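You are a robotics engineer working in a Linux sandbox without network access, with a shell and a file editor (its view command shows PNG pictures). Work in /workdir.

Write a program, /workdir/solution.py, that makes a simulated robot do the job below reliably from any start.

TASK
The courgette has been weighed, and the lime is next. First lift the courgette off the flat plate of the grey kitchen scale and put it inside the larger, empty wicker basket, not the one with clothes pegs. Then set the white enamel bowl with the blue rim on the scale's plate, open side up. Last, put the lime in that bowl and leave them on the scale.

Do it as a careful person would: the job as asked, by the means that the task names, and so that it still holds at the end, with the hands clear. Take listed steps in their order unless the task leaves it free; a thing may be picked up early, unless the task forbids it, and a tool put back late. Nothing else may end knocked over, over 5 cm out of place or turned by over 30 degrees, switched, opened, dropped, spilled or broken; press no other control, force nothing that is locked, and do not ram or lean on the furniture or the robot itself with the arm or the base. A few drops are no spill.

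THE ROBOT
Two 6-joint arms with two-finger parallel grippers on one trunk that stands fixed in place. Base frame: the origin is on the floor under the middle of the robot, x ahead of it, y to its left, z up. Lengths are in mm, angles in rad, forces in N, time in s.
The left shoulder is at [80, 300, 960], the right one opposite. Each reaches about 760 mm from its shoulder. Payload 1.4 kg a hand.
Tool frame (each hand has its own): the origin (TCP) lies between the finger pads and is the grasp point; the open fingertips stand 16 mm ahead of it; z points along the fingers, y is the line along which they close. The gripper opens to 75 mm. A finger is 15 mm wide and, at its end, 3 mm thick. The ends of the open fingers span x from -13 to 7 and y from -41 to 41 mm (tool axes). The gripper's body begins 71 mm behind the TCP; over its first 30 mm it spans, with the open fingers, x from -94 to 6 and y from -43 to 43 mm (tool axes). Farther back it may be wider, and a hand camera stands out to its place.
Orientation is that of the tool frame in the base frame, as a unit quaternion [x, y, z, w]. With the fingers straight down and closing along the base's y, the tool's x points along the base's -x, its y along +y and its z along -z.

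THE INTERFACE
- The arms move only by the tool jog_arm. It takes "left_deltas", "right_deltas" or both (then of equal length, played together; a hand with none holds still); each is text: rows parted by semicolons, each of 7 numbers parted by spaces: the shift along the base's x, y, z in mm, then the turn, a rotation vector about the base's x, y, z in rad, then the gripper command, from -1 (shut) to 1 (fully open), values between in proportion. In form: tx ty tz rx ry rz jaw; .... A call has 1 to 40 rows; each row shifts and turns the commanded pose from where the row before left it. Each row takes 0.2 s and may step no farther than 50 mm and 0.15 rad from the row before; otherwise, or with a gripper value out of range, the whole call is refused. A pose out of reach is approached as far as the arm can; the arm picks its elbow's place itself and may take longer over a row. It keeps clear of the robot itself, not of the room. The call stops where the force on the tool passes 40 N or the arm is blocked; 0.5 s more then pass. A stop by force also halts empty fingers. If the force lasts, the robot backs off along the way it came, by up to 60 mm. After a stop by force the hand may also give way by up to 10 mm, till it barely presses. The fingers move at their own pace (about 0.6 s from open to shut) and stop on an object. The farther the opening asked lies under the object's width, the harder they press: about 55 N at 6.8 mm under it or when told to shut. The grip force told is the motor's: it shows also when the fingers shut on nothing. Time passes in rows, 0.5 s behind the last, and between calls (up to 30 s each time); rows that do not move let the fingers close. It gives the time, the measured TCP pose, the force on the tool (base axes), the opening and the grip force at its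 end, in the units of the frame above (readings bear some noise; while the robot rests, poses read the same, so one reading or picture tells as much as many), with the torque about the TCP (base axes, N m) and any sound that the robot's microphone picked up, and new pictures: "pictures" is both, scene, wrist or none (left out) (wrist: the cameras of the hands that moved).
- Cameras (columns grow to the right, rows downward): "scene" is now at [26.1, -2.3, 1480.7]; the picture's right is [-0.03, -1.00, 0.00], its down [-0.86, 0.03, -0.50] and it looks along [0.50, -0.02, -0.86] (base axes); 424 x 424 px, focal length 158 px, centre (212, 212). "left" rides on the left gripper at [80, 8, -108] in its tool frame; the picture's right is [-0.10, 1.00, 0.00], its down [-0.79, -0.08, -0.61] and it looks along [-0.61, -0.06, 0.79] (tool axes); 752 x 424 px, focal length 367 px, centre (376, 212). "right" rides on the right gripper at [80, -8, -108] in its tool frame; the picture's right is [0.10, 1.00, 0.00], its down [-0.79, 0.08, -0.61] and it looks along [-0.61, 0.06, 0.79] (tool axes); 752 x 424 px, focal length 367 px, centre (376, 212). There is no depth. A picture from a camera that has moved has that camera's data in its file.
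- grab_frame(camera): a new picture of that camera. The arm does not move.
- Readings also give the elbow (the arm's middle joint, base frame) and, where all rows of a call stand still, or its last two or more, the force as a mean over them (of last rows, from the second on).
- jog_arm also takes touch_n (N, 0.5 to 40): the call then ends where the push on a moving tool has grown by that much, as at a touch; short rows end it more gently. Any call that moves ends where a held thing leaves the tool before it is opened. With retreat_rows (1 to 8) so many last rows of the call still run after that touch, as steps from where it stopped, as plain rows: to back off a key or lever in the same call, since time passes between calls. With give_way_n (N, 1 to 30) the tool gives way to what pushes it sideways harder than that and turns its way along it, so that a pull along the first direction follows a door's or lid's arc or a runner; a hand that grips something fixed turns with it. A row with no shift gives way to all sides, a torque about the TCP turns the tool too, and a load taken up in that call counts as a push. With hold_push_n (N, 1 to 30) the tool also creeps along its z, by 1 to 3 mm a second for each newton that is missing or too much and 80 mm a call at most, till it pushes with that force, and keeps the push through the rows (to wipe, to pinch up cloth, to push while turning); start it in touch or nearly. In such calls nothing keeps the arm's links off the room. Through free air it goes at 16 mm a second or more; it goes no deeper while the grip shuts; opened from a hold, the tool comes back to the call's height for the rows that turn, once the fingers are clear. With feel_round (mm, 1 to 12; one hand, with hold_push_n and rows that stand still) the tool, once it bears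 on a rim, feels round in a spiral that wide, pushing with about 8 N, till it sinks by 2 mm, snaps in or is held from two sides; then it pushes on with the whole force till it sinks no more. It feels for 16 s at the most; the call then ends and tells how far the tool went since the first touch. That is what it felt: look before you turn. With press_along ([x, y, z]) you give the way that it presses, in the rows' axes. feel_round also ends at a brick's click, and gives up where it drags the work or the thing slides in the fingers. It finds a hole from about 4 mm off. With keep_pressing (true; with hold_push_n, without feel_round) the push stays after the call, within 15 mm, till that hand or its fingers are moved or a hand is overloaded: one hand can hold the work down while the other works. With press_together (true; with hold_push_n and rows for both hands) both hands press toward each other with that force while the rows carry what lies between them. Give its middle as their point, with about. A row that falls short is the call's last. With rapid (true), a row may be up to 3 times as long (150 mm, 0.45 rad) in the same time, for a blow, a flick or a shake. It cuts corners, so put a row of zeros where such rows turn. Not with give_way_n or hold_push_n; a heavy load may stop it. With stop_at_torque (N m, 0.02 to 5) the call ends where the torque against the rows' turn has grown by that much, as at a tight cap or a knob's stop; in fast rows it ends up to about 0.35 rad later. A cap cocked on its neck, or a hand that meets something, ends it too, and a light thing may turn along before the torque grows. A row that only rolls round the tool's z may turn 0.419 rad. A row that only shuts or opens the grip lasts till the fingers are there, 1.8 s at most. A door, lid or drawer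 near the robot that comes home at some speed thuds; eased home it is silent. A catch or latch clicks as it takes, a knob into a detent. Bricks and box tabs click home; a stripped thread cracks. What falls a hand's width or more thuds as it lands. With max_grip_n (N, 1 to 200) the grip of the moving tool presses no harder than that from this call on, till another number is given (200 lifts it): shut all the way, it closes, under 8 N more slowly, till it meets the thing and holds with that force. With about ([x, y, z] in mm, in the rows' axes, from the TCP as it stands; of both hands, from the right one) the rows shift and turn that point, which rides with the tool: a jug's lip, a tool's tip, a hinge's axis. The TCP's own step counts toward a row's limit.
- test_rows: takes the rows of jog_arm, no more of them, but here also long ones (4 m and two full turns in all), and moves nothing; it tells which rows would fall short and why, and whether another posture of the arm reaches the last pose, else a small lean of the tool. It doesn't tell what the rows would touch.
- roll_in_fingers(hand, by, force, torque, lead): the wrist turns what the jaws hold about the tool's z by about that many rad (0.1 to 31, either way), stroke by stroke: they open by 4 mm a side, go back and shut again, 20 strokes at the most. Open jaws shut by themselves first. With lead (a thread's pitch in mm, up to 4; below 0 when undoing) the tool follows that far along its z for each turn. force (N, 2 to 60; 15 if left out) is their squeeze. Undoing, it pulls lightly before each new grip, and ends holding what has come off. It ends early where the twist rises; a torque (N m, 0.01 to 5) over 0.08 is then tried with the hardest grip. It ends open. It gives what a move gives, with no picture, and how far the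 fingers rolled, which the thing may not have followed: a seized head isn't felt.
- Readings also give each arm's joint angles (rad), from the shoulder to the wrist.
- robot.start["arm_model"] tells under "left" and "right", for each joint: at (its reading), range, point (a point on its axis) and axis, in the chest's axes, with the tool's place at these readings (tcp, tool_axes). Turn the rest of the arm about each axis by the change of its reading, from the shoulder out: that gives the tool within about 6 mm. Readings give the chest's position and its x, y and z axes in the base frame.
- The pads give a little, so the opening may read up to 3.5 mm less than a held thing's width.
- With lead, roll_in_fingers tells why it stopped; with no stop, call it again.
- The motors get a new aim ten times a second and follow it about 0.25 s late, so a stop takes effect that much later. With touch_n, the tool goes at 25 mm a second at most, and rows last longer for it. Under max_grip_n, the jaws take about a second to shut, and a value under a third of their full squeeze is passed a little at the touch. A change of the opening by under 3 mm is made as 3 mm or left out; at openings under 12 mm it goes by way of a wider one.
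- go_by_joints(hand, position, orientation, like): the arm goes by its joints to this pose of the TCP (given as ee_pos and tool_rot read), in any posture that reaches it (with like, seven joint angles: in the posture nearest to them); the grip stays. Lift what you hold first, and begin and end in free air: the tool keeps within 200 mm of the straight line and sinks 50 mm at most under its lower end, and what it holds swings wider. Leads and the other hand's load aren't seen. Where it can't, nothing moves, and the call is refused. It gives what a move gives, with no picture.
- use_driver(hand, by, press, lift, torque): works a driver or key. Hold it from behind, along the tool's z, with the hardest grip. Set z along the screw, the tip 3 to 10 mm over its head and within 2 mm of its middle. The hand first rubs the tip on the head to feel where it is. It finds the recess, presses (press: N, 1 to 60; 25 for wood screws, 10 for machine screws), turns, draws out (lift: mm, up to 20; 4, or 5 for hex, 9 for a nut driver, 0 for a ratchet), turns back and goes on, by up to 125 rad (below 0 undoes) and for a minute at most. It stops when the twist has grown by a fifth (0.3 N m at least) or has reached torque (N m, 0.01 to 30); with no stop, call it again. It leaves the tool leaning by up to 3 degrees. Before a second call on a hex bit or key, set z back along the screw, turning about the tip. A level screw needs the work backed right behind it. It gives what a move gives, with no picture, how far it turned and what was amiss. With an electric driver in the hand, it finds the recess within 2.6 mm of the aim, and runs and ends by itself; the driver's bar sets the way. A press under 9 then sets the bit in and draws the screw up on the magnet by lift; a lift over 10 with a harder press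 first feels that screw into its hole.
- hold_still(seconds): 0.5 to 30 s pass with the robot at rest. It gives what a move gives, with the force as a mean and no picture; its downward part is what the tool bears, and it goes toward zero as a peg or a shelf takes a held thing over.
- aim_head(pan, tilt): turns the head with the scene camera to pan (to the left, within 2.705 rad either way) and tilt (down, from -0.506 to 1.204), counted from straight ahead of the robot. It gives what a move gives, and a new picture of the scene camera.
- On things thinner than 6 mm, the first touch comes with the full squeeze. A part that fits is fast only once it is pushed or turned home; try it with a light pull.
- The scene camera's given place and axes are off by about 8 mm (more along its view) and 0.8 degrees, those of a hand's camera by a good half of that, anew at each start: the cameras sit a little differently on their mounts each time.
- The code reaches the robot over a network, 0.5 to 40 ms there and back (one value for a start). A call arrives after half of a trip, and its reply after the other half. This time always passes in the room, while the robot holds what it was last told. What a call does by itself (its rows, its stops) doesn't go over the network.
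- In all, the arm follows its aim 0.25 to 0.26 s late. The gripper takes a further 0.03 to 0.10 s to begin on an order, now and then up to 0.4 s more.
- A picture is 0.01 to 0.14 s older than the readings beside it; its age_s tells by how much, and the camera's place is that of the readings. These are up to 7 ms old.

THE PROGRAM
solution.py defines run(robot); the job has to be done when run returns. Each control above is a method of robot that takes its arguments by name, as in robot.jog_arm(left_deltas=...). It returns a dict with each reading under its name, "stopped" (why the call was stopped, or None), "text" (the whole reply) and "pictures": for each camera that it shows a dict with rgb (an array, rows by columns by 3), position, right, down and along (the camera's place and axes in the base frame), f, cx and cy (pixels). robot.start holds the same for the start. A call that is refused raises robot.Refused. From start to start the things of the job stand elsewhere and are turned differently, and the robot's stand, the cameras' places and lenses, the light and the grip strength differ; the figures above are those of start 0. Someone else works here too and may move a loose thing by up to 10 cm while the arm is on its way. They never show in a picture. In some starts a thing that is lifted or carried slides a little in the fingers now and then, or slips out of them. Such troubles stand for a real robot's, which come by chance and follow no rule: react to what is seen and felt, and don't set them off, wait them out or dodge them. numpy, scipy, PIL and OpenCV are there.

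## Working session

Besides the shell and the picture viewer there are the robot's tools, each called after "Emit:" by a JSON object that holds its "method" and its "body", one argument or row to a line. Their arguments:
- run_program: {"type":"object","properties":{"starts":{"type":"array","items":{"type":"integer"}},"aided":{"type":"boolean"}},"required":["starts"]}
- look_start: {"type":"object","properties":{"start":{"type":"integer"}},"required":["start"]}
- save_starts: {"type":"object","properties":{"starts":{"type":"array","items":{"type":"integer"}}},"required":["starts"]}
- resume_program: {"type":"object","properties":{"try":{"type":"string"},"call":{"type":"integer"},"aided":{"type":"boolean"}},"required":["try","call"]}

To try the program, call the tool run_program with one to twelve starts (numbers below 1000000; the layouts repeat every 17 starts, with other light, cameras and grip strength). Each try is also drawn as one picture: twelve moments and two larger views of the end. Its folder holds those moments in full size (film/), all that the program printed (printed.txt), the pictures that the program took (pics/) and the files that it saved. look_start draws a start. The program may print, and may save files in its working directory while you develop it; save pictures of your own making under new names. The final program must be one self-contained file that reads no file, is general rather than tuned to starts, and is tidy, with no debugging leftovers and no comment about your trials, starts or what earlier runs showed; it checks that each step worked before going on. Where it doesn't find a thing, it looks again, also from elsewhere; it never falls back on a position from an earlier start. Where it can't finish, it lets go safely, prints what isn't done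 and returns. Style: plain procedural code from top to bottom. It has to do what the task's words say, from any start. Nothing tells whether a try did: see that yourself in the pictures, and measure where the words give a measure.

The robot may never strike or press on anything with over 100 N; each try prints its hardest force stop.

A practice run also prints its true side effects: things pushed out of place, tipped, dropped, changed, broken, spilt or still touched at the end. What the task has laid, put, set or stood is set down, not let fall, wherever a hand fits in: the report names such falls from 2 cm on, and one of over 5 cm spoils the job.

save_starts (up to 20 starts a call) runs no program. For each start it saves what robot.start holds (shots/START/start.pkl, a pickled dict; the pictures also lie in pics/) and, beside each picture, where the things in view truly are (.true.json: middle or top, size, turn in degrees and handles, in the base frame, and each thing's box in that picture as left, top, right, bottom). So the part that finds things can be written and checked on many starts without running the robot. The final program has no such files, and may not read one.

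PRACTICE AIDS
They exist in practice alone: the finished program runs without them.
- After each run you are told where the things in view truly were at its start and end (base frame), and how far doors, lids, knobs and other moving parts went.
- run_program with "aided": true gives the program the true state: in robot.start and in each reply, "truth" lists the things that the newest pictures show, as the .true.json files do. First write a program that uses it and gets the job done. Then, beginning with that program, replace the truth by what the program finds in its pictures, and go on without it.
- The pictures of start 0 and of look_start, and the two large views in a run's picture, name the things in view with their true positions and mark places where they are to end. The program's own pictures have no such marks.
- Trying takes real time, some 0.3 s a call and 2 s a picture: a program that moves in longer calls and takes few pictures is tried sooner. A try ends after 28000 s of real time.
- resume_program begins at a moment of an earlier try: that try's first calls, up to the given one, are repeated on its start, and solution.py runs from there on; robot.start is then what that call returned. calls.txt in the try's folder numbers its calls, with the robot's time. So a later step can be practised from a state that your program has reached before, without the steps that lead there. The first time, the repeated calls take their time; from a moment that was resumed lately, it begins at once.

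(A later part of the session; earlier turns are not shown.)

View /workdir/pics/all_a.png

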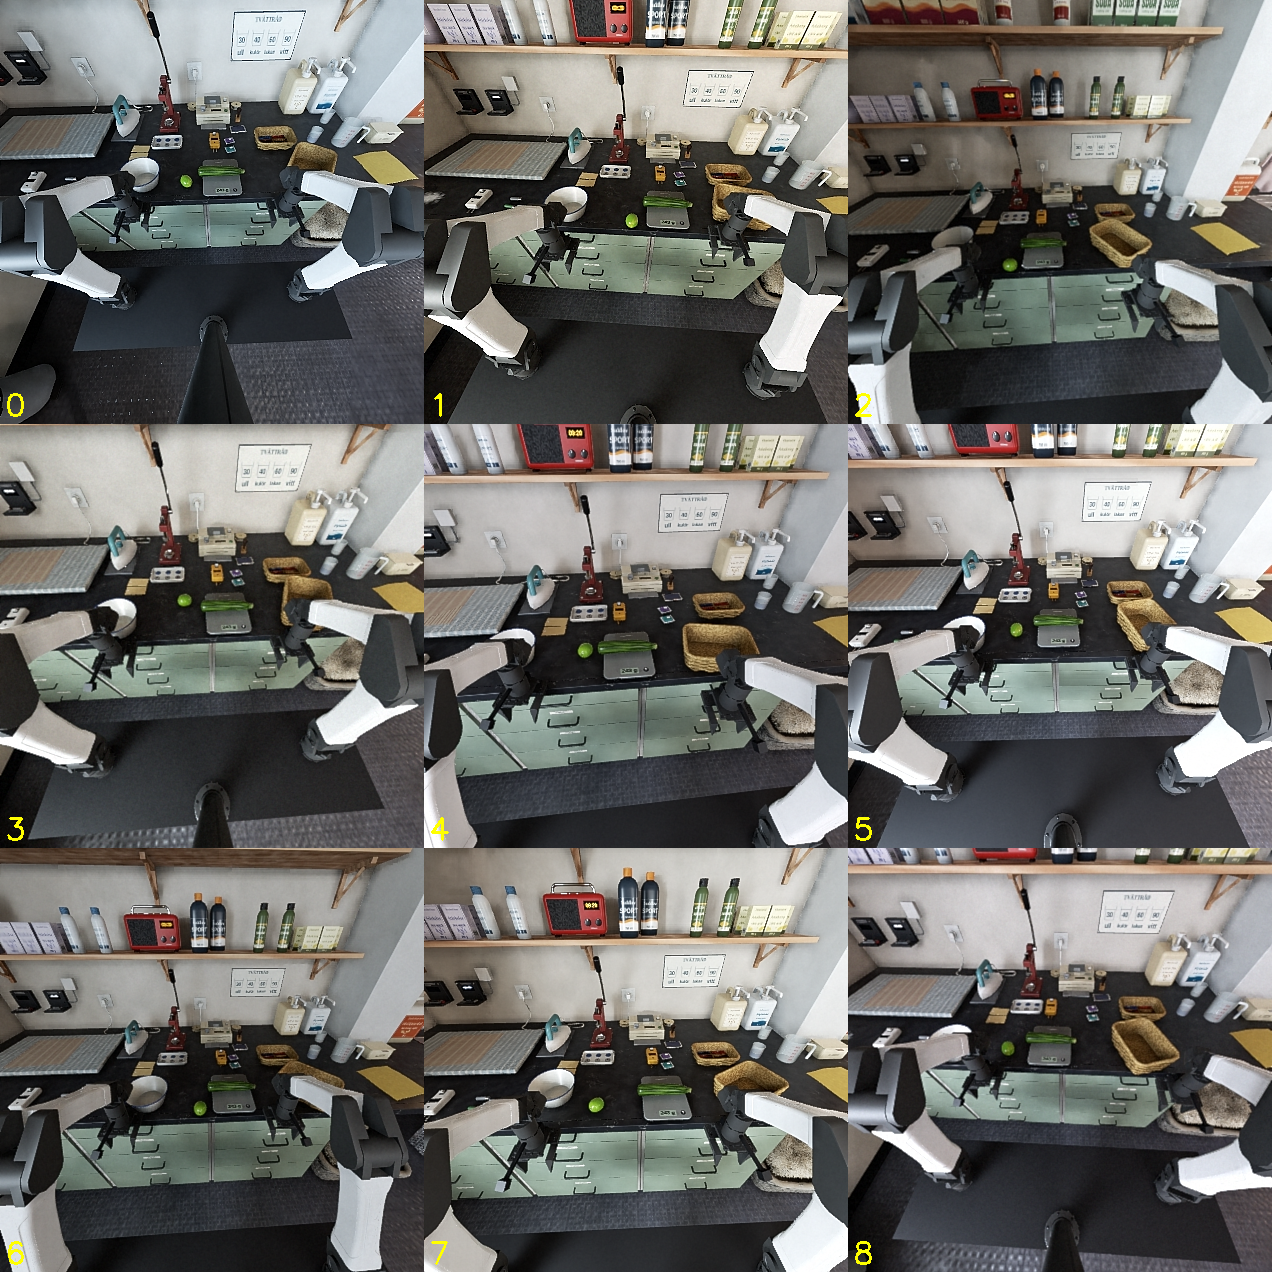

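View /workdir/pics/all_b.png

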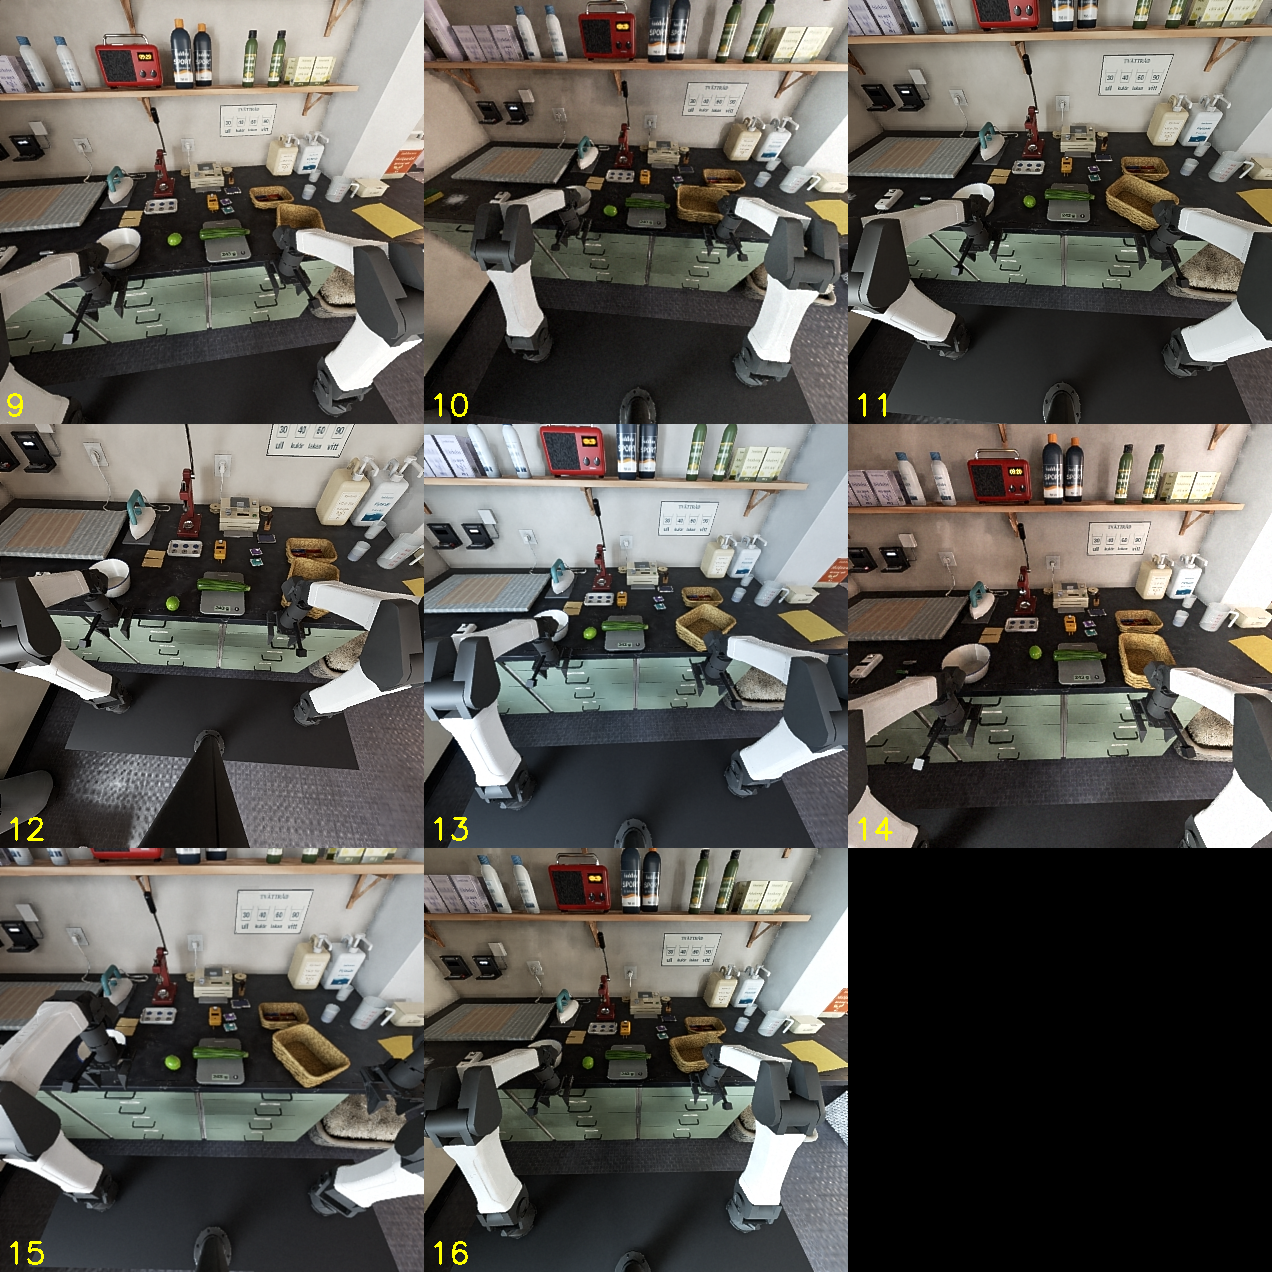

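```bash
cd /workdir; cat > kin.py <<'E'
import numpy as np, pickle
from scipy.spatial.transform import Rotation as Rot
def load(s): return pickle.load(open(f'/workdir/shots/{s}/start.pkl','rb'))
J=[0,1,3,4,5,6]
def rot(a,t):
    K=np.array([[0,-a[2],a[1]],[a[2],0,-a[0]],[-a[1],a[0],0]])
    return np.eye(3)+np.sin(t)*K+(1-np.cos(t))*K@K
class Arm:
    def __init__(s,d,h):
        m=d['arm_model'][h]; c=np.array(d['chest position'])
        s.at=np.array(m['at'])[J]; s.rng=np.array(m['range'])[J]
        s.pt=np.array(m['point'])[J]+c; s.ax=np.array(m['axis'])[J]; s.ax/=np.linalg.norm(s.ax,axis=1)[:,None]
        s.tcp=np.array(m['tcp'])+c; s.R=Rot.from_matrix(np.array(m['tool_axes']).T).as_matrix()
    def fk(s,q):
        R=np.eye(3); t=np.zeros(3); P=[];A=[]
        for i in range(6):
            p=R@s.pt[i]+t; a=R@s.ax[i]; P.append(p);A.append(a)
            Q=rot(a,q[i]-s.at[i]); R=Q@R; t=Q@(t-p)+p
        return R@s.tcp+t,R@s.R,np.array(P),np.array(A)
    def ik(s,p,R,q=None,n=60):
        q=(s.at if q is None else q).copy()
        for _ in range(n):
            pp,RR,P,A=s.fk(q)
            e=np.r_[p-pp,200*Rot.from_matrix(R@RR.T).as_rotvec()]
            if np.linalg.norm(e)<.2: break
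            Jm=np.vstack([np.cross(A,pp-P).T,200*A.T])
            dq=Jm.T@np.linalg.solve(Jm@Jm.T+100*np.eye(6),e)
            q=np.clip(q+dq*min(1,.4/np.abs(dq).max()),s.rng[:,0],s.rng[:,1])
        return q,np.linalg.norm(e)
if __name__=='__main__':
    np.set_printoptions(precision=3,suppress=True,linewidth=150)
    for s in (0,1,8,15):
        d=load(s)
        for h in('left','right'):
            a=Arm(d,h); p,R,P,A=a.fk(np.array([0,0.5,1.5,0.0,np.pi/2,0]))
            print(s,h,a.at,p,R.T.ravel()); print(P.ravel())
E
python3 kin.py; python3 -c "
import cv2,numpy as np
a=[cv2.resize(cv2.imread(f'/workdir/shots/{s}/pics/000_scene.png')[y:y+170,x:x+330],None,fx=4,fy=4,interpolation=cv2.INTER_CUBIC) for s,x,y in ((7,60,170),(15,50,120))]
cv2.imwrite('/workdir/pics/z.png',np.vstack(a))"
```

```text
0 left [-0.001  0.137  2.063  0.937  1.579 -0.003] [ 654.532  300.156 1004.319] [-0.416  0.    -0.909 -0.     1.     0.     0.909  0.    -0.416]
[  60.1    300.1    919.2     80.1    300.079  960.1    206.686  300.046 1191.734  454.381  300.101 1144.373  538.12   300.162 1149.503  553.781
  300.116 1098.912]
0 right [-0.002  0.137  2.066  0.935  1.565 -0.003] [ 654.563 -299.935 1004.402] [-0.416 -0.    -0.909  0.     1.    -0.     0.909 -0.    -0.416]
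[  60.1   -299.9    919.2     80.1   -299.869  960.1    206.659 -299.915 1191.764  454.414 -299.849 1144.371  538.103 -299.888 1149.543  553.801
 -299.955 1098.885]
1 left [-0.004  0.138  2.064  0.936  1.567 -0.003] [ 654.528  300.062 1004.179] [-0.416  0.    -0.909  0.     1.     0.     0.909 -0.    -0.416]
[  60.     300.1    919.      80.     300.113  959.9    206.53   300.05  1191.596  454.32   300.031 1144.203  538.012  300.055 1149.332  553.726
  300.071 1098.757]
1 right [ 0.001  0.467  1.629  1.044  1.576 -0.006] [ 654.508 -299.966 1004.076] [-0.416  0.    -0.909  0.     1.    -0.     0.909 -0.    -0.416]
[  60.    -299.9    919.      80.    -299.914  959.9    206.624 -299.898 1191.592  454.361 -299.868 1144.144  538.094 -299.9   1149.256  553.746
 -299.899 1098.653]
8 left [-0.005  0.134  2.061  0.929  1.564 -0.005] [ 654.424  299.939 1004.308] [-0.416 -0.    -0.909  0.     1.    -0.     0.909 -0.    -0.416]
[  59.9    300.     919.2     79.9    300.002  960.1    206.488  299.921 1191.754  454.247  299.976 1144.35   537.933  299.973 1149.454  553.634
  299.993 1098.829]
8 right [-0.269  0.136  2.075  0.944  1.575 -0.277] [ 654.389 -299.958 1004.374] [-0.416  0.    -0.909  0.     1.     0.     0.909  0.    -0.416]
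[  59.9   -300.     919.2     79.914 -299.97   960.1    206.497 -299.94  1191.815  454.231 -299.997 1144.343  537.923 -299.95  1149.466  553.519
 -299.957 1098.859]
15 left [ 0.007  0.081  1.524  1.501  1.578 -0.003] [ 654.578  300.013 1004.439] [-0.416 -0.    -0.909  0.     1.    -0.     0.909 -0.    -0.416]
[  60.     300.     919.2     80.001  299.936  960.1    206.505  299.982 1191.772  454.306  299.964 1144.443  538.035  299.952 1149.611  553.772
  300.039 1098.953]
15 right [-0.632  0.023  1.583  1.513  1.579 -0.628] [ 654.486 -300.069 1004.474] [-0.416 -0.    -0.909  0.     1.    -0.     0.909 -0.    -0.416]
[  60.    -300.     919.2     80.042 -299.954  960.1    206.522 -300.016 1191.79   454.309 -299.963 1144.435  537.976 -300.05  1149.566  553.74
 -300.002 1098.973]
```

View /workdir/pics/z.png

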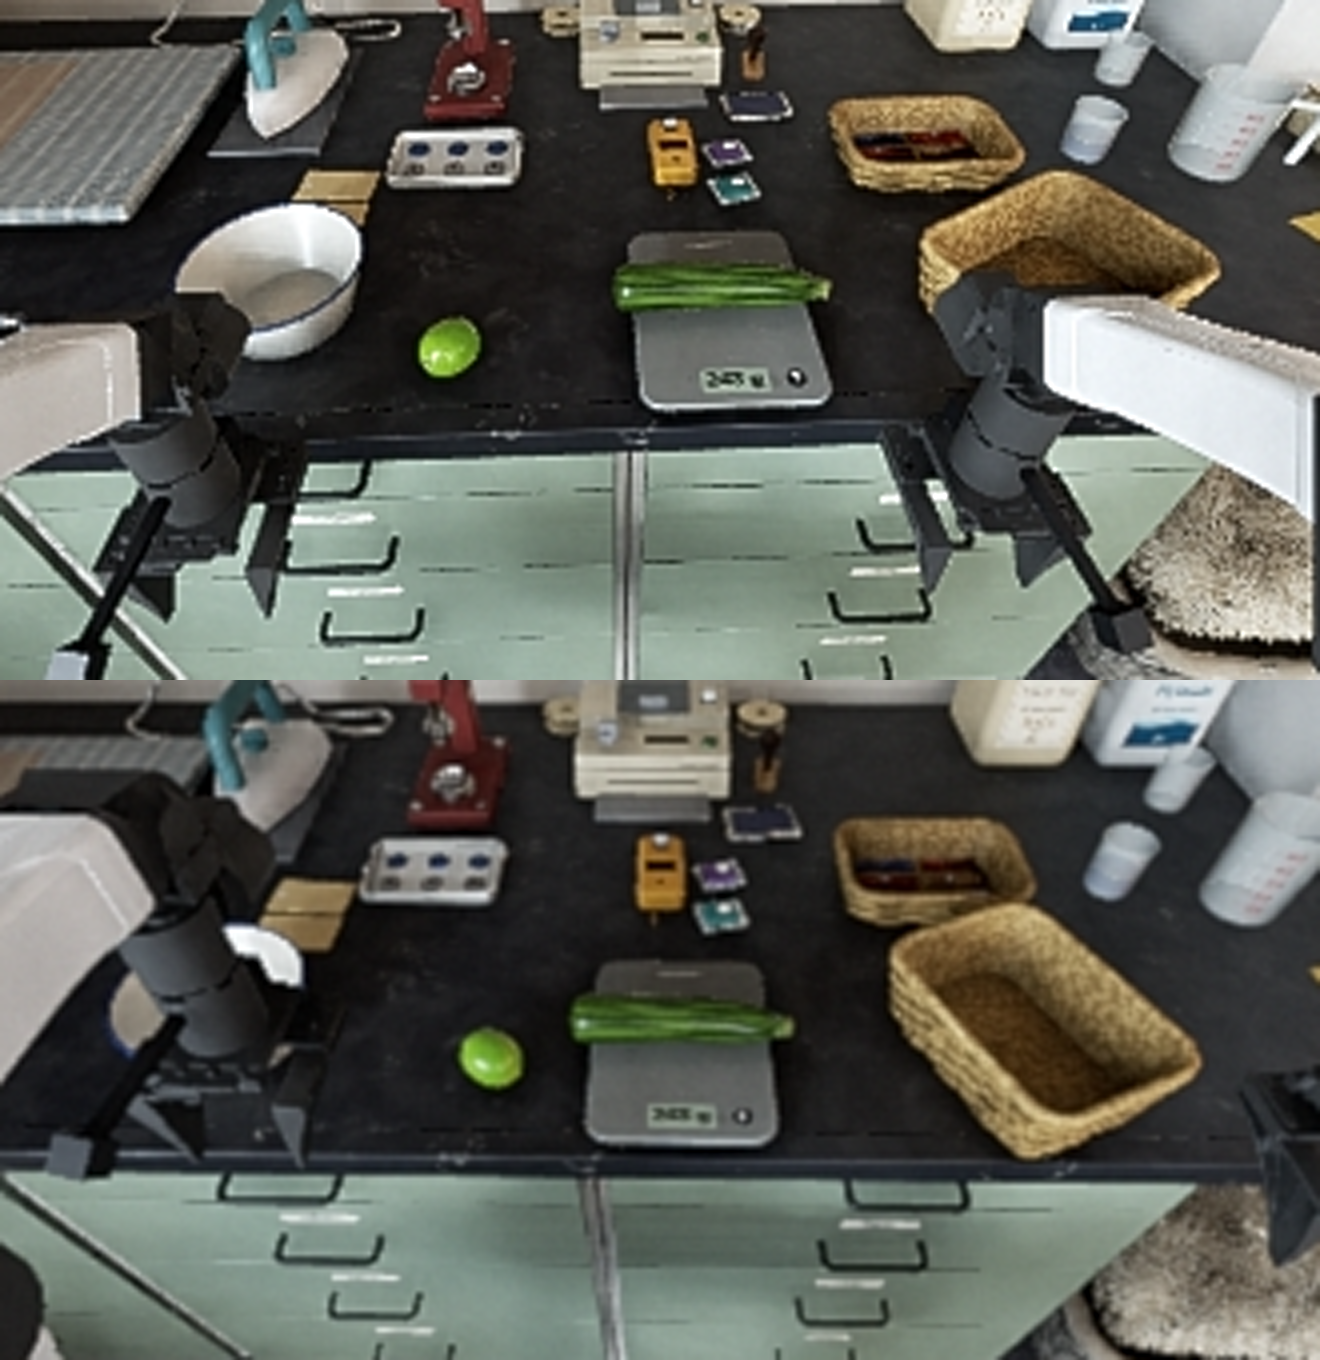

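```bash
cd /workdir; cat > reach.py <<'E'
from kin import *
import json
np.set_printoptions(precision=2,suppress=True,linewidth=150)
def truth(s): return {x['name']:x for x in json.load(open(f'shots/{s}/pics/000_scene.true.json'))['things']}
D=np.radians
d=load(0); arms={h:Arm(d,h) for h in('left','right')}
R0=np.array([[-1,0,0],[0,1,0],[0,0,-1.]]).T
Z=np.array([0,0,1.]);X=np.array([1.,0,0]);Y=np.array([0,1.,0])
def seed(h,p):
    a=arms[h]; az=np.arctan2(p[1]-a.pt[0,1],p[0]-60)
    return np.array([az*a.ax[0,2],1.0,1.0,0.8,1.57,0])
for s in (0,1,2,4,8,13,16,6,12):
    c=np.array(truth(s)['courgette']['centre'])+[0,0,4]
    for h in ('right','left'):
        sg=1 if h=='right' else -1
        out=[]
        for roll in (90,-90):
            row=[]
            for be in (0,15,30,45,60):
                best=None
                for al in range(0,70,5):
                    R=rot(Y,-D(al))@rot(X,sg*D(be))@rot(Z,D(roll))@R0
                    q0=seed(h,c); q0[5]=D(roll)*arms[h].ax[5,2]
                    q,e=arms[h].ik(c,R,q0)
                    if e<1 and q[2]>.3: best=al;break
                row.append(best)
            out.append((roll,row))
        print(s,c,h,out)
E
python3 reach.py
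```

```text
0 [550. -59. 970.] right [(90, [25, 20, 10, 5, 0]), (-90, [15, 10, 5, 0, 0])]
0 [550. -59. 970.] left [(90, [55, 35, 15, 20, 30]), (-90, [50, 35, 25, 15, 5])]
1 [600. -89. 970.] right [(90, [35, 25, 20, 15, 10]), (-90, [25, 20, 15, 10, 10])]
1 [600. -89. 970.] left [(90, [50, 40, 30, 25, 35]), (-90, [None, 50, 40, 30, 25])]
2 [650.  43. 970.] right [(90, [None, 55, 45, 40, 35]), (-90, [50, 45, 40, 40, 40])]
2 [650.  43. 970.] left [(90, [40, 35, 30, 30, 30]), (-90, [50, 40, 35, 30, 25])]
4 [600. -34. 970.] right [(90, [40, 30, 25, 20, 10]), (-90, [30, 25, 20, 15, 5])]
4 [600. -34. 970.] left [(90, [40, 30, 25, 15, 15]), (-90, [55, 40, 35, 25, 15])]
8 [550.  72. 970.] right [(90, [55, 40, 25, 15, 5]), (-90, [55, 40, 25, 25, 35])]
8 [550.  72. 970.] left [(90, [15, 10, 5, 0, 0]), (-90, [25, 20, 10, 5, 0])]
13 [600.  21. 970.] right [(90, [50, 40, 30, 25, 15]), (-90, [35, 30, 20, 15, 10])]
13 [600.  21. 970.] left [(90, [30, 25, 20, 15, 5]), (-90, [45, 35, 25, 20, 15])]
16 [600.  19. 970.] right [(90, [50, 40, 30, 25, 15]), (-90, [35, 30, 20, 15, 10])]
16 [600.  19. 970.] left [(90, [30, 25, 20, 15, 5]), (-90, [45, 35, 25, 20, 15])]
6 [ 600. -124.  970.] right [(90, [30, 25, 20, 15, 15]), (-90, [20, 20, 15, 15, 10])]
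6 [ 600. -124.  970.] left [(90, [60, 45, 35, 30, 40]), (-90, [None, 60, 50, 40, 30])]
12 [500. -21. 970.] right [(90, [25, 15, 5, 0, 0]), (-90, [45, 0, 0, 0, 0])]
12 [500. -21. 970.] left [(90, [55, 30, 0, 10, 25]), (-90, [30, 20, 10, 0, 0])]
```

```bash
cd /workdir; cat > base.py <<'E'
import numpy as np, cv2, pickle
from scipy.spatial.transform import Rotation as Rot
np.set_printoptions(precision=2,suppress=True,linewidth=170)
J=[0,1,3,4,5,6]
D=np.radians
X,Y,Z=np.eye(3)
R0=np.diag([-1.,1,-1])
def rot(a,t):
    K=np.array([[0,-a[2],a[1]],[a[2],0,-a[0]],[-a[1],a[0],0]])
    return np.eye(3)+np.sin(t)*K+(1-np.cos(t))*K@K
def rv(R): return Rot.from_matrix(R).as_rotvec()
class Arm:
    def __init__(s,d,h):
        m=d['arm_model'][h]; c=np.array(d['chest position'])
        s.at=np.array(m['at'])[J]; s.rng=np.array(m['range'])[J]
        s.pt=np.array(m['point'])[J]+c; s.ax=np.array(m['axis'])[J]; s.ax/=np.linalg.norm(s.ax,axis=1)[:,None]
        s.tcp=np.array(m['tcp'])+c; s.R=Rot.from_matrix(np.array(m['tool_axes']).T).as_matrix()
    def fk(s,q):
        R=np.eye(3); t=np.zeros(3); P=[];A=[]
        for i in range(6):
            p=R@s.pt[i]+t; a=R@s.ax[i]; P.append(p);A.append(a)
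            Q=rot(a,q[i]-s.at[i]); R=Q@R; t=Q@(t-p)+p
        return R@s.tcp+t,R@s.R,np.array(P),np.array(A)
    def ik(s,p,R,q=None,n=60):
        q=(s.at if q is None else q).copy()
        for _ in range(n):
            pp,RR,P,A=s.fk(q)
            e=np.r_[p-pp,200*rv(R@RR.T)]
            if np.linalg.norm(e)<.2: break
            Jm=np.vstack([np.cross(A,pp-P).T,200*A.T])
            dq=Jm.T@np.linalg.solve(Jm@Jm.T+100*np.eye(6),e)
            q=np.clip(q+dq*min(1,.4/np.abs(dq).max()),s.rng[:,0],s.rng[:,1])
        return q,np.linalg.norm(e)
G={}
def init(robot):
    G['robot']=robot; G['r']=robot.start; G['arm']={h:Arm(robot.start,h) for h in('left','right')}
    G['cmd']={h:pose(h) for h in('left','right')}; G['log']=[]; G['jaw']={'left':1,'right':1}
def pose(h):
    r=G['r']; return np.array(r[h+'_ee_pos']),Rot.from_quat(r[h+'_tool_rot']).as_matrix()
def joints(h): return np.array(G['r'][h+'_joint angles'])[J]
def rows(h,path,jaw):
    p,R=G['cmd'][h]; out=[]
    for pp,RR in path:
        out.append(' '.join('%.4f'%v for v in [*(pp-p),*rv(RR@R.T),jaw])); p,R=pp,RR
    G['cmd'][h]=(p,R)
    return ';'.join(out)
def line(h,p,R,step=40,astep=.12):
    p0,Ra=G['cmd'][h]; w=rv(R@Ra.T); p=np.array(p,float)
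    n=int(max(1,np.ceil(np.linalg.norm(p-p0)/step),np.ceil(np.linalg.norm(w)/astep)))
    return [(p0+(p-p0)*k/n,Rot.from_rotvec(w*k/n).as_matrix()@Ra) for k in range(1,n+1)]
def jline(h,q1):
    a=G['arm'][h]; q0,_=a.ik(*G['cmd'][h],joints(h)); n=2
    while True:
        path=[a.fk(q0+(q1-q0)*k/n)[:2] for k in range(n+1)]
        if all(np.linalg.norm(b[0]-c[0])<42 and np.linalg.norm(rv(b[1]@c[1].T))<.13 for b,c in zip(path,path[1:])): return path[1:]
        n+=1
def go(h,path,jaw=None,tag='',**k):
    if jaw is not None: G['jaw'][h]=jaw
    r=G['robot'].jog_arm(**{h+'_deltas':rows(h,path,G['jaw'][h])},**k); G['r']=r
    p,R=pose(h); c=G['cmd'][h]
    print(tag,h,'t',r['time'],'p',p,'dp',p-c[0],'dR',np.degrees(rv(R@c[1].T)),'F',r[h+'_contact_force'],'open',r[h+'_opening'],r[h+'_gripper_force'],r['stopped'])
    G['log'].append((tag,r)); return r
def dump(): pickle.dump(G['log'],open('log.pkl','wb'))
E
cat base.py > solution.py; cat >> solution.py <<'E'
def run(robot):
    init(robot)
    print(robot.start.keys())
    for h in('left','right'):
        p,R=G['cmd'][h]
        r=go(h,line(h,p,R),tag='zero')
        go(h,line(h,p+[0,0,150],R),tag='up')
        go(h,line(h,*G['cmd'][h]),tag='zero')
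        r=go(h,line(h,*G['cmd'][h])*3,tag='zero')
    print(r['text'])
    for pan,tilt in((1.3,.7),(-1.3,.7),(2.6,.7)):
        G['log'].append(('head',robot.aim_head(pan=pan,tilt=tilt)))
    G['log'].append(('head',robot.aim_head(pan=0,tilt=1.0)))
    # right hand looks at the left hand
    go('left',line('left',[330,130,1050],R0),tag='l')
    Rr=rot(Z,D(90))@rot(Y,-D(35))@R0
    go('right',line('right',[310,-90,1110],Rr),tag='r',pictures='both')
    go('left',line('left',[330,130,1050],rot(Z,D(90))@R0),tag='l')
    G['log'].append(('f',robot.grab_frame(camera='right')))
    go('left',line('left',[330,130,1050],rot(Z,D(-90))@R0),tag='l')
    G['log'].append(('f',robot.grab_frame(camera='right')))
    print(G['log'][-1][1].keys(),G['log'][-1][1]['text'])
    print(robot.test_rows(left_deltas='400 0 0 0 0 0 1')['text'])
    dump()
E
```

```text
(no output)
```

Emit:
{"method": "run_program", "body": {
  "starts": [0],
  "aided": true
}}

```text
start 0: the program ran to its end; ended at 32 s after 19 calls; force stops 0; side effects: none; picture: runs/003_start0/film.png
truly, at the start (base frame, mm): courgette middle [550.0, -59.0, 966.0], turned -90.0 degrees; mending basket middle [551.0, -457.0, 965.0], turned -32.0 degrees; enamel bowl middle [531.0, 295.0, 961.0], turned -26.0 degrees; kitchen scale pan top [558.0, -59.0, 943.0], turned -90.0 degrees; lime middle [510.0, 100.0, 948.0], turned 39.0 degrees; kitchen scale middle [540.0, -59.0, 934.0], turned -90.0 degrees; card laundry ticket middle [710.0, 360.0, 925.0], turned -90.0 degrees; pegs drawer middle [717.0, -310.0, 772.0], slid to 0.2 (shut 0.0, open 460.0); rechargeable cell middle [561.0, 641.0, 932.0], turned -89.0 degrees; cells drawer middle [717.0, 345.0, 772.0], slid to 0.0 (shut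 0.0, open 460.0)
truly, at the end (base frame, mm): courgette middle [550.0, -59.0, 966.0], turned -90.0 degrees; mending basket middle [551.0, -457.0, 965.0], turned -32.0 degrees; enamel bowl middle [531.0, 295.0, 961.0], turned -26.0 degrees; kitchen scale pan top [558.0, -59.0, 943.0], turned -90.0 degrees; lime middle [510.0, 100.0, 948.0], turned 39.0 degrees; kitchen scale middle [540.0, -59.0, 934.0], turned -90.0 degrees; card laundry ticket middle [710.0, 360.0, 925.0], turned -90.0 degrees; rechargeable cell middle [511.0, 641.0, 932.0], turned -96.0 degrees
truly, parts that move: pegs drawer slides from 0 (shut) to 460 (open) mm: 0.2 at the start, 0.2 to 0.2 on the way, 0.2 at the end; cells drawer slides from 0 (shut) to 460 (open) mm: 0 at the start, 0 to 0 on the way, 0 at the end; kitchen scale tare button slides from 0 (shut) to 2 (open) mm: -0 at the start, -0 to -0 on the way, -0 at the end
.5, 0.7, -0.2] open 75.0 0.0 None
up left t 2.1 p [ 302.6  302.8 1032.9] dp [-4.1  1.1 -2.5] dR [-0.    0.11  0.12] F [-5.2, -1.6, -3.7] open 75.0 0.1 None
zero left t 2.8 p [ 302.6  302.6 1033.1] dp [-4.1  0.9 -2.3] dR [-0.    0.11  0.12] F [-2.6, -1.1, -2.3] open 75.0 0.1 None
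zero left t 3.9 p [ 302.6  302.6 1033.1] dp [-4.1  0.9 -2.3] dR [-0.    0.11  0.12] F [-3.0, -0.7, -3.1] open 75.0 0.1 None
zero right t 4.7 p [ 306.1 -299.5  884.8] dp [ 0.  -0.1  0. ] dR [0. 0. 0.] F [-0.4, -0.2, -0.4] open 75.0 0.2 None
up right t 6.0 p [ 308.6 -298.1 1033.7] dp [ 2.5  1.3 -1.1] dR [0. 0. 0.] F [-6.2, -1.2, -5.1] open 75.0 0.0 None
zero right t 6.7 p [ 308.7 -298.1 1033.7] dp [ 2.6  1.3 -1.1] dR [ 0.   -0.11 -0.  ] F [-3.6, -1.2, -2.2] open 75.0 0.1 None
zero right t 7.8 p [ 308.7 -298.1 1033.8] dp [ 2.6  1.3 -1. ] dR [ 0.   -0.11 -0.  ] F [-4.4, -1.5, -2.3] open 75.0 0.2 None
time: 7.8
left_ee_pos: [302.8, 302.6, 1033.3]
left_tool_rot: [0.0, 1.0, 0.004, 0.003]
left_contact_force: [-2.7, -1.1, -1.6]
left_mean force: [-2.65, -0.22, -2.55]
left_wrist_torque: [0.0, -0.02, 0.04]
left_opening: 75.0
left_gripper_force: 0.0
left_joint angles: [-0.003, 0.07, 0.0, 1.539, 1.527, 1.58, -0.003]
left_elbow: [98.1, 300.1, 1223.0]
right_ee_pos: [308.7, -298.1, 1033.8]
right_tool_rot: [-0.001, 1.0, 0.003, 0.003]
right_contact_force: [-4.4, -1.5, -2.3]
right_mean force: [-3.45, -0.73, -2.58]
right_wrist_torque: [0.0, 0.01, -0.01]
right_opening: 75.0
right_gripper_force: 0.2
right_joint angles: [0.003, 0.091, 0.0, 1.515, 1.529, 1.566, 0.002]
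right_elbow: [103.9, -299.9, 1222.9]
right joints allow a turn about the tool's z of: [1.92, -1.92]
chest position: [0.1, 0.1, 960.1]
chest axes: [[1.0, 0.0, 0.0], [0.0, 1.0, 0.0], [0.0, 0.0, 1.0]]
head pan, tilt: [-0.031, 1.044]
l left t 19.7 p [ 305.6  280.4 1034.6] dp [-24.4 150.4 -15.4] dR [ 0.34 -0.57 -0.23] F [-1.4, 1.2, -1.5] open 75.0 0.0 None
r right t 23.0 p [ 308.5  -91.1 1109.4] dp [-1.5 -1.1 -0.6] dR [-0.28  0.19 -0.62] F [-4.9, -3.1, -5.0] open 75.0 0.0 None
l left t 26.4 p [ 310.5  279.4 1032.5] dp [-19.5 149.4 -17.5] dR [ 0.57  0.08 -0.4 ] F [0.9, -1.5, 0.9] open 75.0 0.1 None
l left t 32.3 p [ 312.2  279.6 1034.5] dp [-17.8 149.6 -15.5] dR [-0.32 -0.32  0.4 ] F [3.2, -0.3, 3.4] open 75.0 0.1 None
dict_keys(['stopped', 'text', 'taken', 'truth', 'pictures']) taken
left hand would fall short: row 1 (row 1: joint 4 at its end (1 is at the shoulder); short by 349.0 mm and 0.0 rad; no clear posture reaches the last pose from here)
```

```bash
cd /workdir; ls runs/003_start0 runs/003_start0/pics; head -c 1500 runs/003_start0/printed.txt; cat runs/003_start0/calls.txt | cut -c1-200; cat > mont.py <<'E'
import sys,cv2,numpy as np
# usage: mont.py out cols scale files...
out,cols,sc=sys.argv[1],int(sys.argv[2]),float(sys.argv[3]); ims=[]
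for f in sys.argv[4:]:
    im=cv2.imread(f); im=cv2.resize(im,None,fx=sc,fy=sc,interpolation=cv2.INTER_AREA if sc<1 else cv2.INTER_CUBIC)
    cv2.putText(im,'/'.join(f.split('/')[-3::2])[:-4],(3,14),0,.45,(0,255,255),1); ims.append(im)
H=max(i.shape[0] for i in ims);W=max(i.shape[1] for i in ims)
ims=[cv2.copyMakeBorder(i,0,H-i.shape[0],0,W-i.shape[1],0) for i in ims]
while len(ims)%cols: ims.append(ims[0]*0)
cv2.imwrite(out,np.vstack([np.hstack(ims[i:i+cols]) for i in range(0,len(ims),cols)]))
E
python3 mont.py pics/m.png 3 1 $(ls runs/003_start0/pics/*scene.png | tail -n +2)
```

```text
runs/003_start0:
calls.txt
film
film.png
log.pkl
pics
printed.txt
solution.py

runs/003_start0/pics:
000_left.json
000_left.png
000_right.json
000_right.png
000_scene.json
000_scene.png
010_scene.json
010_scene.png
011_scene.json
011_scene.png
012_scene.json
012_scene.png
013_scene.json
013_scene.png
015_right.json
015_right.png
015_scene.json
015_scene.png
017_right.json
017_right.png
020_right.json
020_right.png
dict_keys(['stopped', 'text', 'time', 'left_ee_pos', 'left_tool_rot', 'left_contact_force', 'left_wrist_torque', 'left_opening', 'left_gripper_force', 'left_joint angles', 'left_elbow', 'right_ee_pos', 'right_tool_rot', 'right_contact_force', 'right_wrist_torque', 'right_opening', 'right_gripper_force', 'right_joint angles', 'right_elbow', 'chest position', 'chest axes', 'head pan, tilt', 'truth', 'pictures', 'arm_model'])
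zero left t 0.8 p [306.8 301.8 885.4] dp [0.1 0.1 0. ] dR [0. 0. 0.] F [0.5, 0.7, -0.2] open 75.0 0.0 None
up left t 2.1 p [ 302.6  302.8 1032.9] dp [-4.1  1.1 -2.5] dR [-0.    0.11  0.12] F [-5.2, -1.6, -3.7] open 75.0 0.1 None
zero left t 2.8 p [ 302.6  302.6 1033.1] dp [-4.1  0.9 -2.3] dR [-0.    0.11  0.12] F [-2.6, -1.1, -2.3] open 75.0 0.1 None
zero left t 3.9 p [ 302.6  302.6 1033.1] dp [-4.1  0.9 -2.3] dR [-0.    0.11  0.12] F [-3.0, -0.7, -3.1] open 75.0 0.1 None
zero right t 4.7 p [ 306.1 -299.5  884.8] dp [ 0.  -0.1  0. ] dR [0. 0. 0.] F [-0.4, -0.2, -0.4] open 75.0 0.2 None
up right t 6.0 p [ 308.6 -298.1 1033.7] dp [ 2.5  1.3 -1.1] dR [0. 0. 0.] F [-6.2, -1.2, -5.1] open 75.0 0.0 None
zero right t 6.7 p [ 308.7 -298.1 1033.7] dp [ 2.6  1.3 -1.1] dR [ 0.   -0.11 -0.  ] F [-3.6, -1.2, -2.2] open 75.0 0.1 None
zero right t 7.8 p [ 308.7 -298.1 1033.8] dp [ 2.6  1.3 -1. ] dR [ 0.   -0.11 -0.  ] F [-4.4, -1.5, -2.3] open 75.0 0.2 None
time: 7.8
left_ee_pos: [302.8, 302.6, 1033.3]
left_tool_rot: [0.0, 1.0, 0.004, 0.003]
left_contact_force: [-2.7, -1.1 0.8 s jog_arm
2 2.1 s jog_arm
3 2.8 s jog_arm
4 3.9 s jog_arm
5 4.7 s jog_arm
6 6.0 s jog_arm
7 6.7 s jog_arm
8 7.8 s jog_arm
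9 9.8 s aim_head
10 12.5 s aim_head
11 16.2 s aim_head
12 18.9 s aim_head
13 19.7 s jog_arm
14 23.0 s jog_arm
15 26.4 s jog_arm
16 26.4 s grab_frame
17 32.3 s jog_arm
18 32.3 s grab_frame
19 32.4 s test_rows
```

View /workdir/pics/m.png

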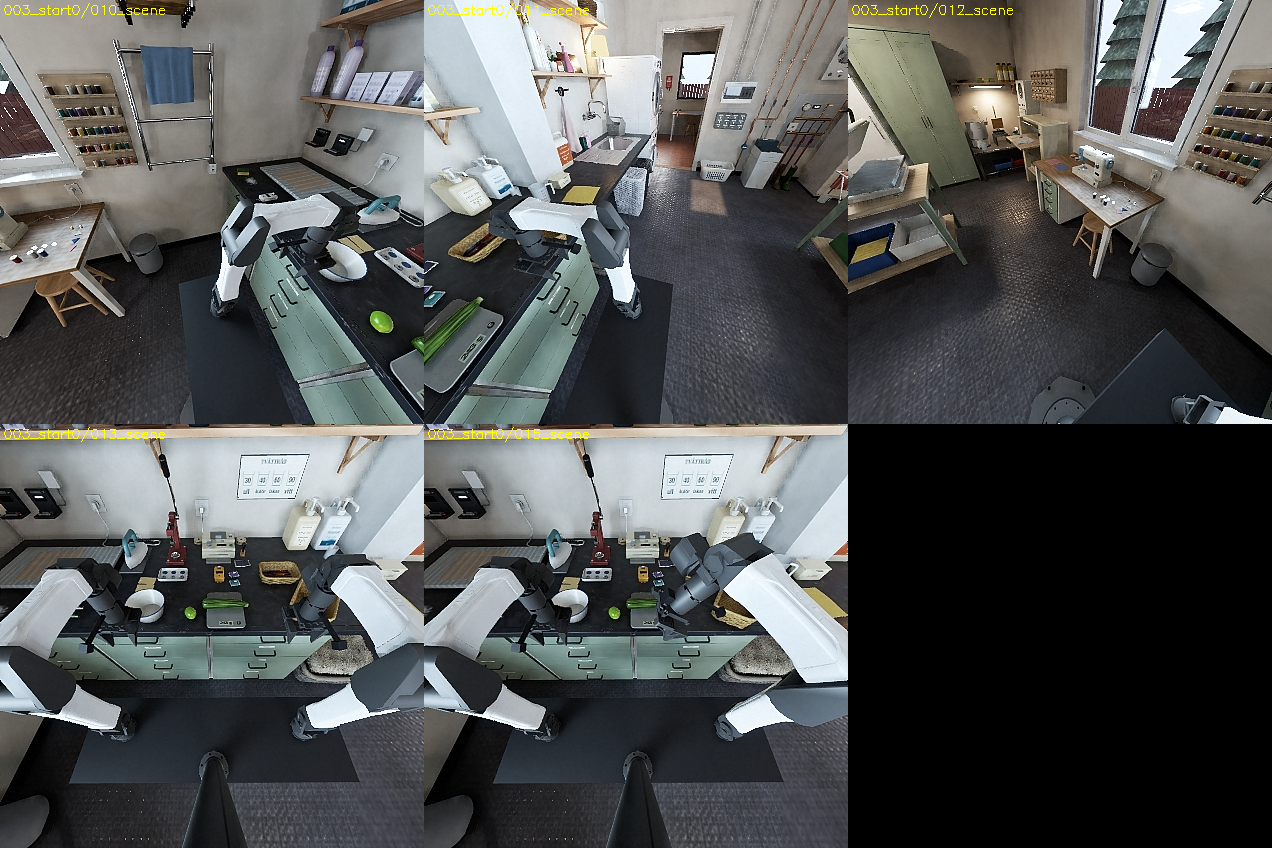

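View /workdir/runs/003_start0/film.png

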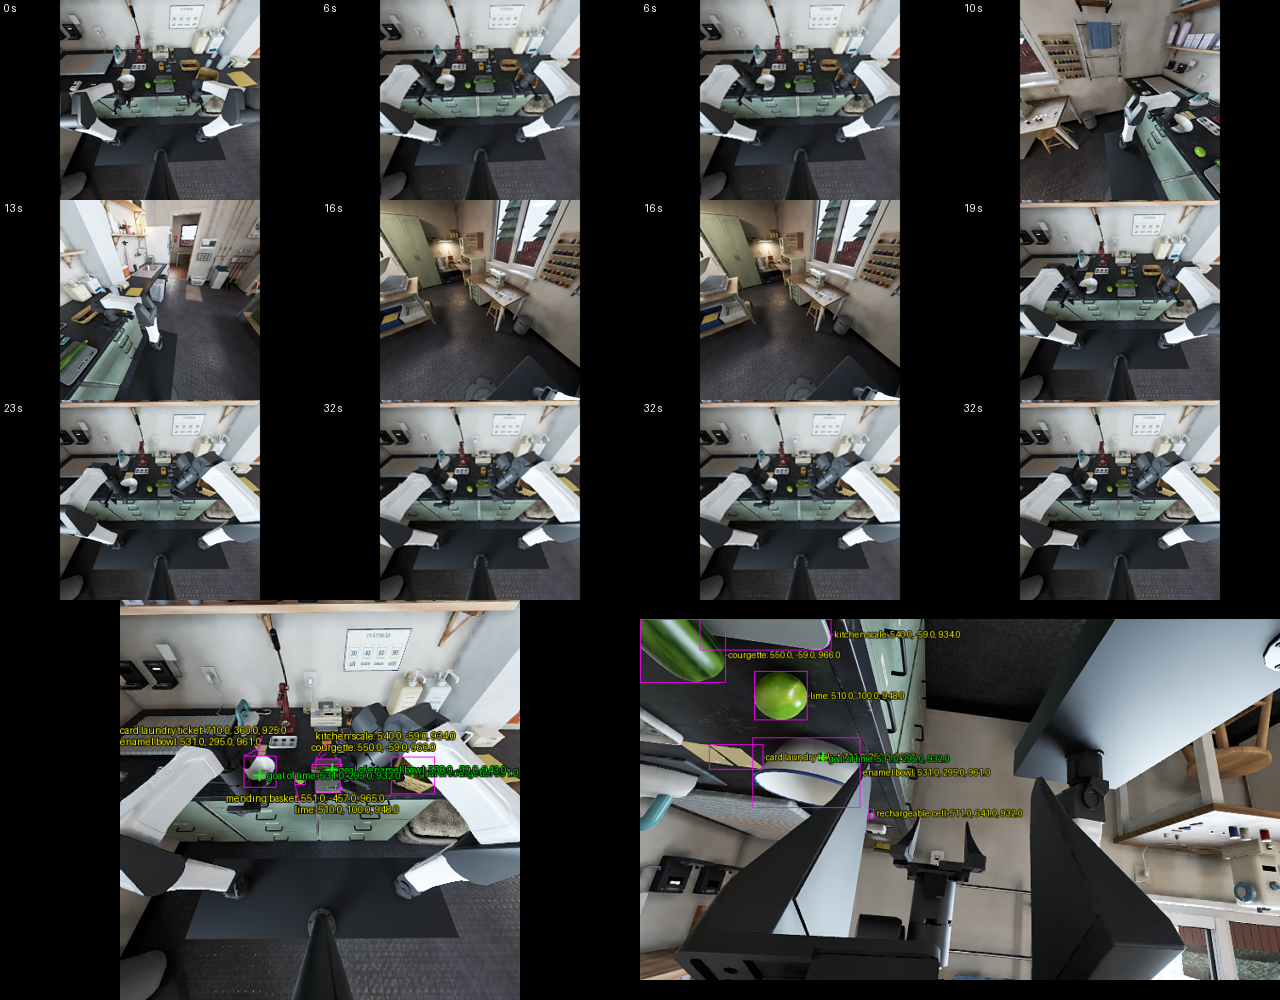

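```bash
cd /workdir; python3 -c "
import pickle
L=pickle.load(open('runs/003_start0/log.pkl','rb'))
for t,r in L[-6:]:
    print(t,[k for k in r.keys() if not k.startswith(('left_','right_'))]); print('\n'.join(l for l in r['text'].split('\n') if not l.startswith(('right_','chest','left_wr','left_co','left_gr','left_op','left_el'))))
print(L[-1][1]['truth'])
"; python3 - <<'E'
import cv2,numpy as np
a=[cv2.resize(cv2.imread(f'/workdir/runs/003_start0/pics/{n}_right.png')[200:424,240:520],None,fx=2,fy=2,interpolation=cv2.INTER_CUBIC)[::-1,::-1] for n in ('015','017')]
cv2.imwrite('/workdir/pics/z.png',np.hstack(a))
E
```

```text
l ['stopped', 'text', 'time', 'left hand out of reach, approached as far as the arm can', "left joints allow a turn about the tool's z of", 'chest position', 'chest axes', 'head pan, tilt', 'truth', 'pictures']
time: 19.7
left_ee_pos: [305.6, 280.4, 1034.6]
left_tool_rot: [0.002, 1.0, 0.003, 0.005]
left_joint angles: [0.073, 0.08, 0.0, 1.522, 1.529, 1.578, 0.068]
left hand out of reach, approached as far as the arm can: row 1 (row 1: joint 4 at its end (1 is at the shoulder); short by 12.0 mm and 0.0 rad)
left joints allow a turn about the tool's z of: [2.269, -2.094]
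head pan, tilt: [0.0, 0.998]
r ['stopped', 'text', 'time', "right joints allow a turn about the tool's z of", 'chest position', 'chest axes', 'head pan, tilt', 'truth', 'pictures']
time: 23.0
left_ee_pos: [305.7, 280.5, 1034.6]
left_tool_rot: [0.002, 1.0, 0.003, 0.005]
left_joint angles: [0.073, 0.08, 0.0, 1.522, 1.529, 1.578, 0.068]
right joints allow a turn about the tool's z of: [3.142, -1.047]
head pan, tilt: [0.0, 0.998]
l ['stopped', 'text', 'time', "left joints allow a turn about the tool's z of", 'chest position', 'chest axes', 'head pan, tilt', 'truth', 'pictures']
time: 26.4
left_ee_pos: [310.5, 279.4, 1032.5]
left_tool_rot: [-0.705, 0.71, 0.004, 0.003]
left_joint angles: [-0.087, -0.056, 0.0, 1.67, 1.529, 1.58, 1.477]
left joints allow a turn about the tool's z of: [0.0, 0.0]
head pan, tilt: [0.0, 0.998]
f ['stopped', 'text', 'taken', 'truth', 'pictures']
taken
l ['stopped', 'text', 'time', "left joints allow a turn about the tool's z of", 'chest position', 'chest axes', 'head pan, tilt', 'truth', 'pictures']
time: 32.3
left_ee_pos: [312.2, 279.6, 1034.5]
left_tool_rot: [0.705, 0.71, 0.0, 0.004]
left_joint angles: [0.246, -0.03, 0.0, 1.637, 1.529, 1.567, -1.318]
left joints allow a turn about the tool's z of: [0.698, -3.665]
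head pan, tilt: [0.0, 0.998]
f ['stopped', 'text', 'taken', 'truth', 'pictures']
taken
[{'name': 'courgette', 'centre': [550.0, -59.0, 966.0], 'size': [209.0, 47.0, 46.0], 'yaw': -90.0, 'tilt': 0, 'foot_top_z': [943.0, 989.0]}, {'name': 'mending basket', 'centre': [551.0, -457.0, 965.0], 'size': [240.0, 180.0, 80.0], 'yaw': -32.0, 'tilt': 0, 'foot_top_z': [925.0, 1005.0]}, {'name': 'enamel bowl', 'centre': [531.0, 295.0, 961.0], 'size': [170.0, 162.0, 71.0], 'yaw': -26.0, 'tilt': 0, 'foot_top_z': [925.0, 996.0]}, {'name': 'kitchen scale pan', 'top': [558.0, -59.0, 943.0], 'size': [146.0, 140.0], 'yaw': -90.0}, {'name': 'lime', 'centre': [510.0, 100.0, 948.0], 'size': [59.0, 48.0, 46.0], 'yaw': 39.0, 'tilt': 0, 'foot_top_z': [925.0, 971.0]}, {'name': 'kitchen scale', 'centre': [540.0, -59.0, 934.0], 'size': [170.0, 220.0, 18.0], 'yaw': -90.0, 'tilt': 0, 'foot_top_z': [925.0, 943.0]}, {'name': 'card laundry ticket', 'centre': [710.0, 360.0, 925.0], 'size': [90.0, 52.0, 1.0], 'yaw': -90.0, 'tilt': 0, 'foot_top_z': [925.0, 926.0]}, {'name': 'rechargeable cell', 'centre': [511.0, 641.0, 932.0], 'size': [51.0, 14.0, 14.0], 'yaw': -96.0, 'tilt': 15, 'foot_top_z': [923.0, 940.0]}]
```

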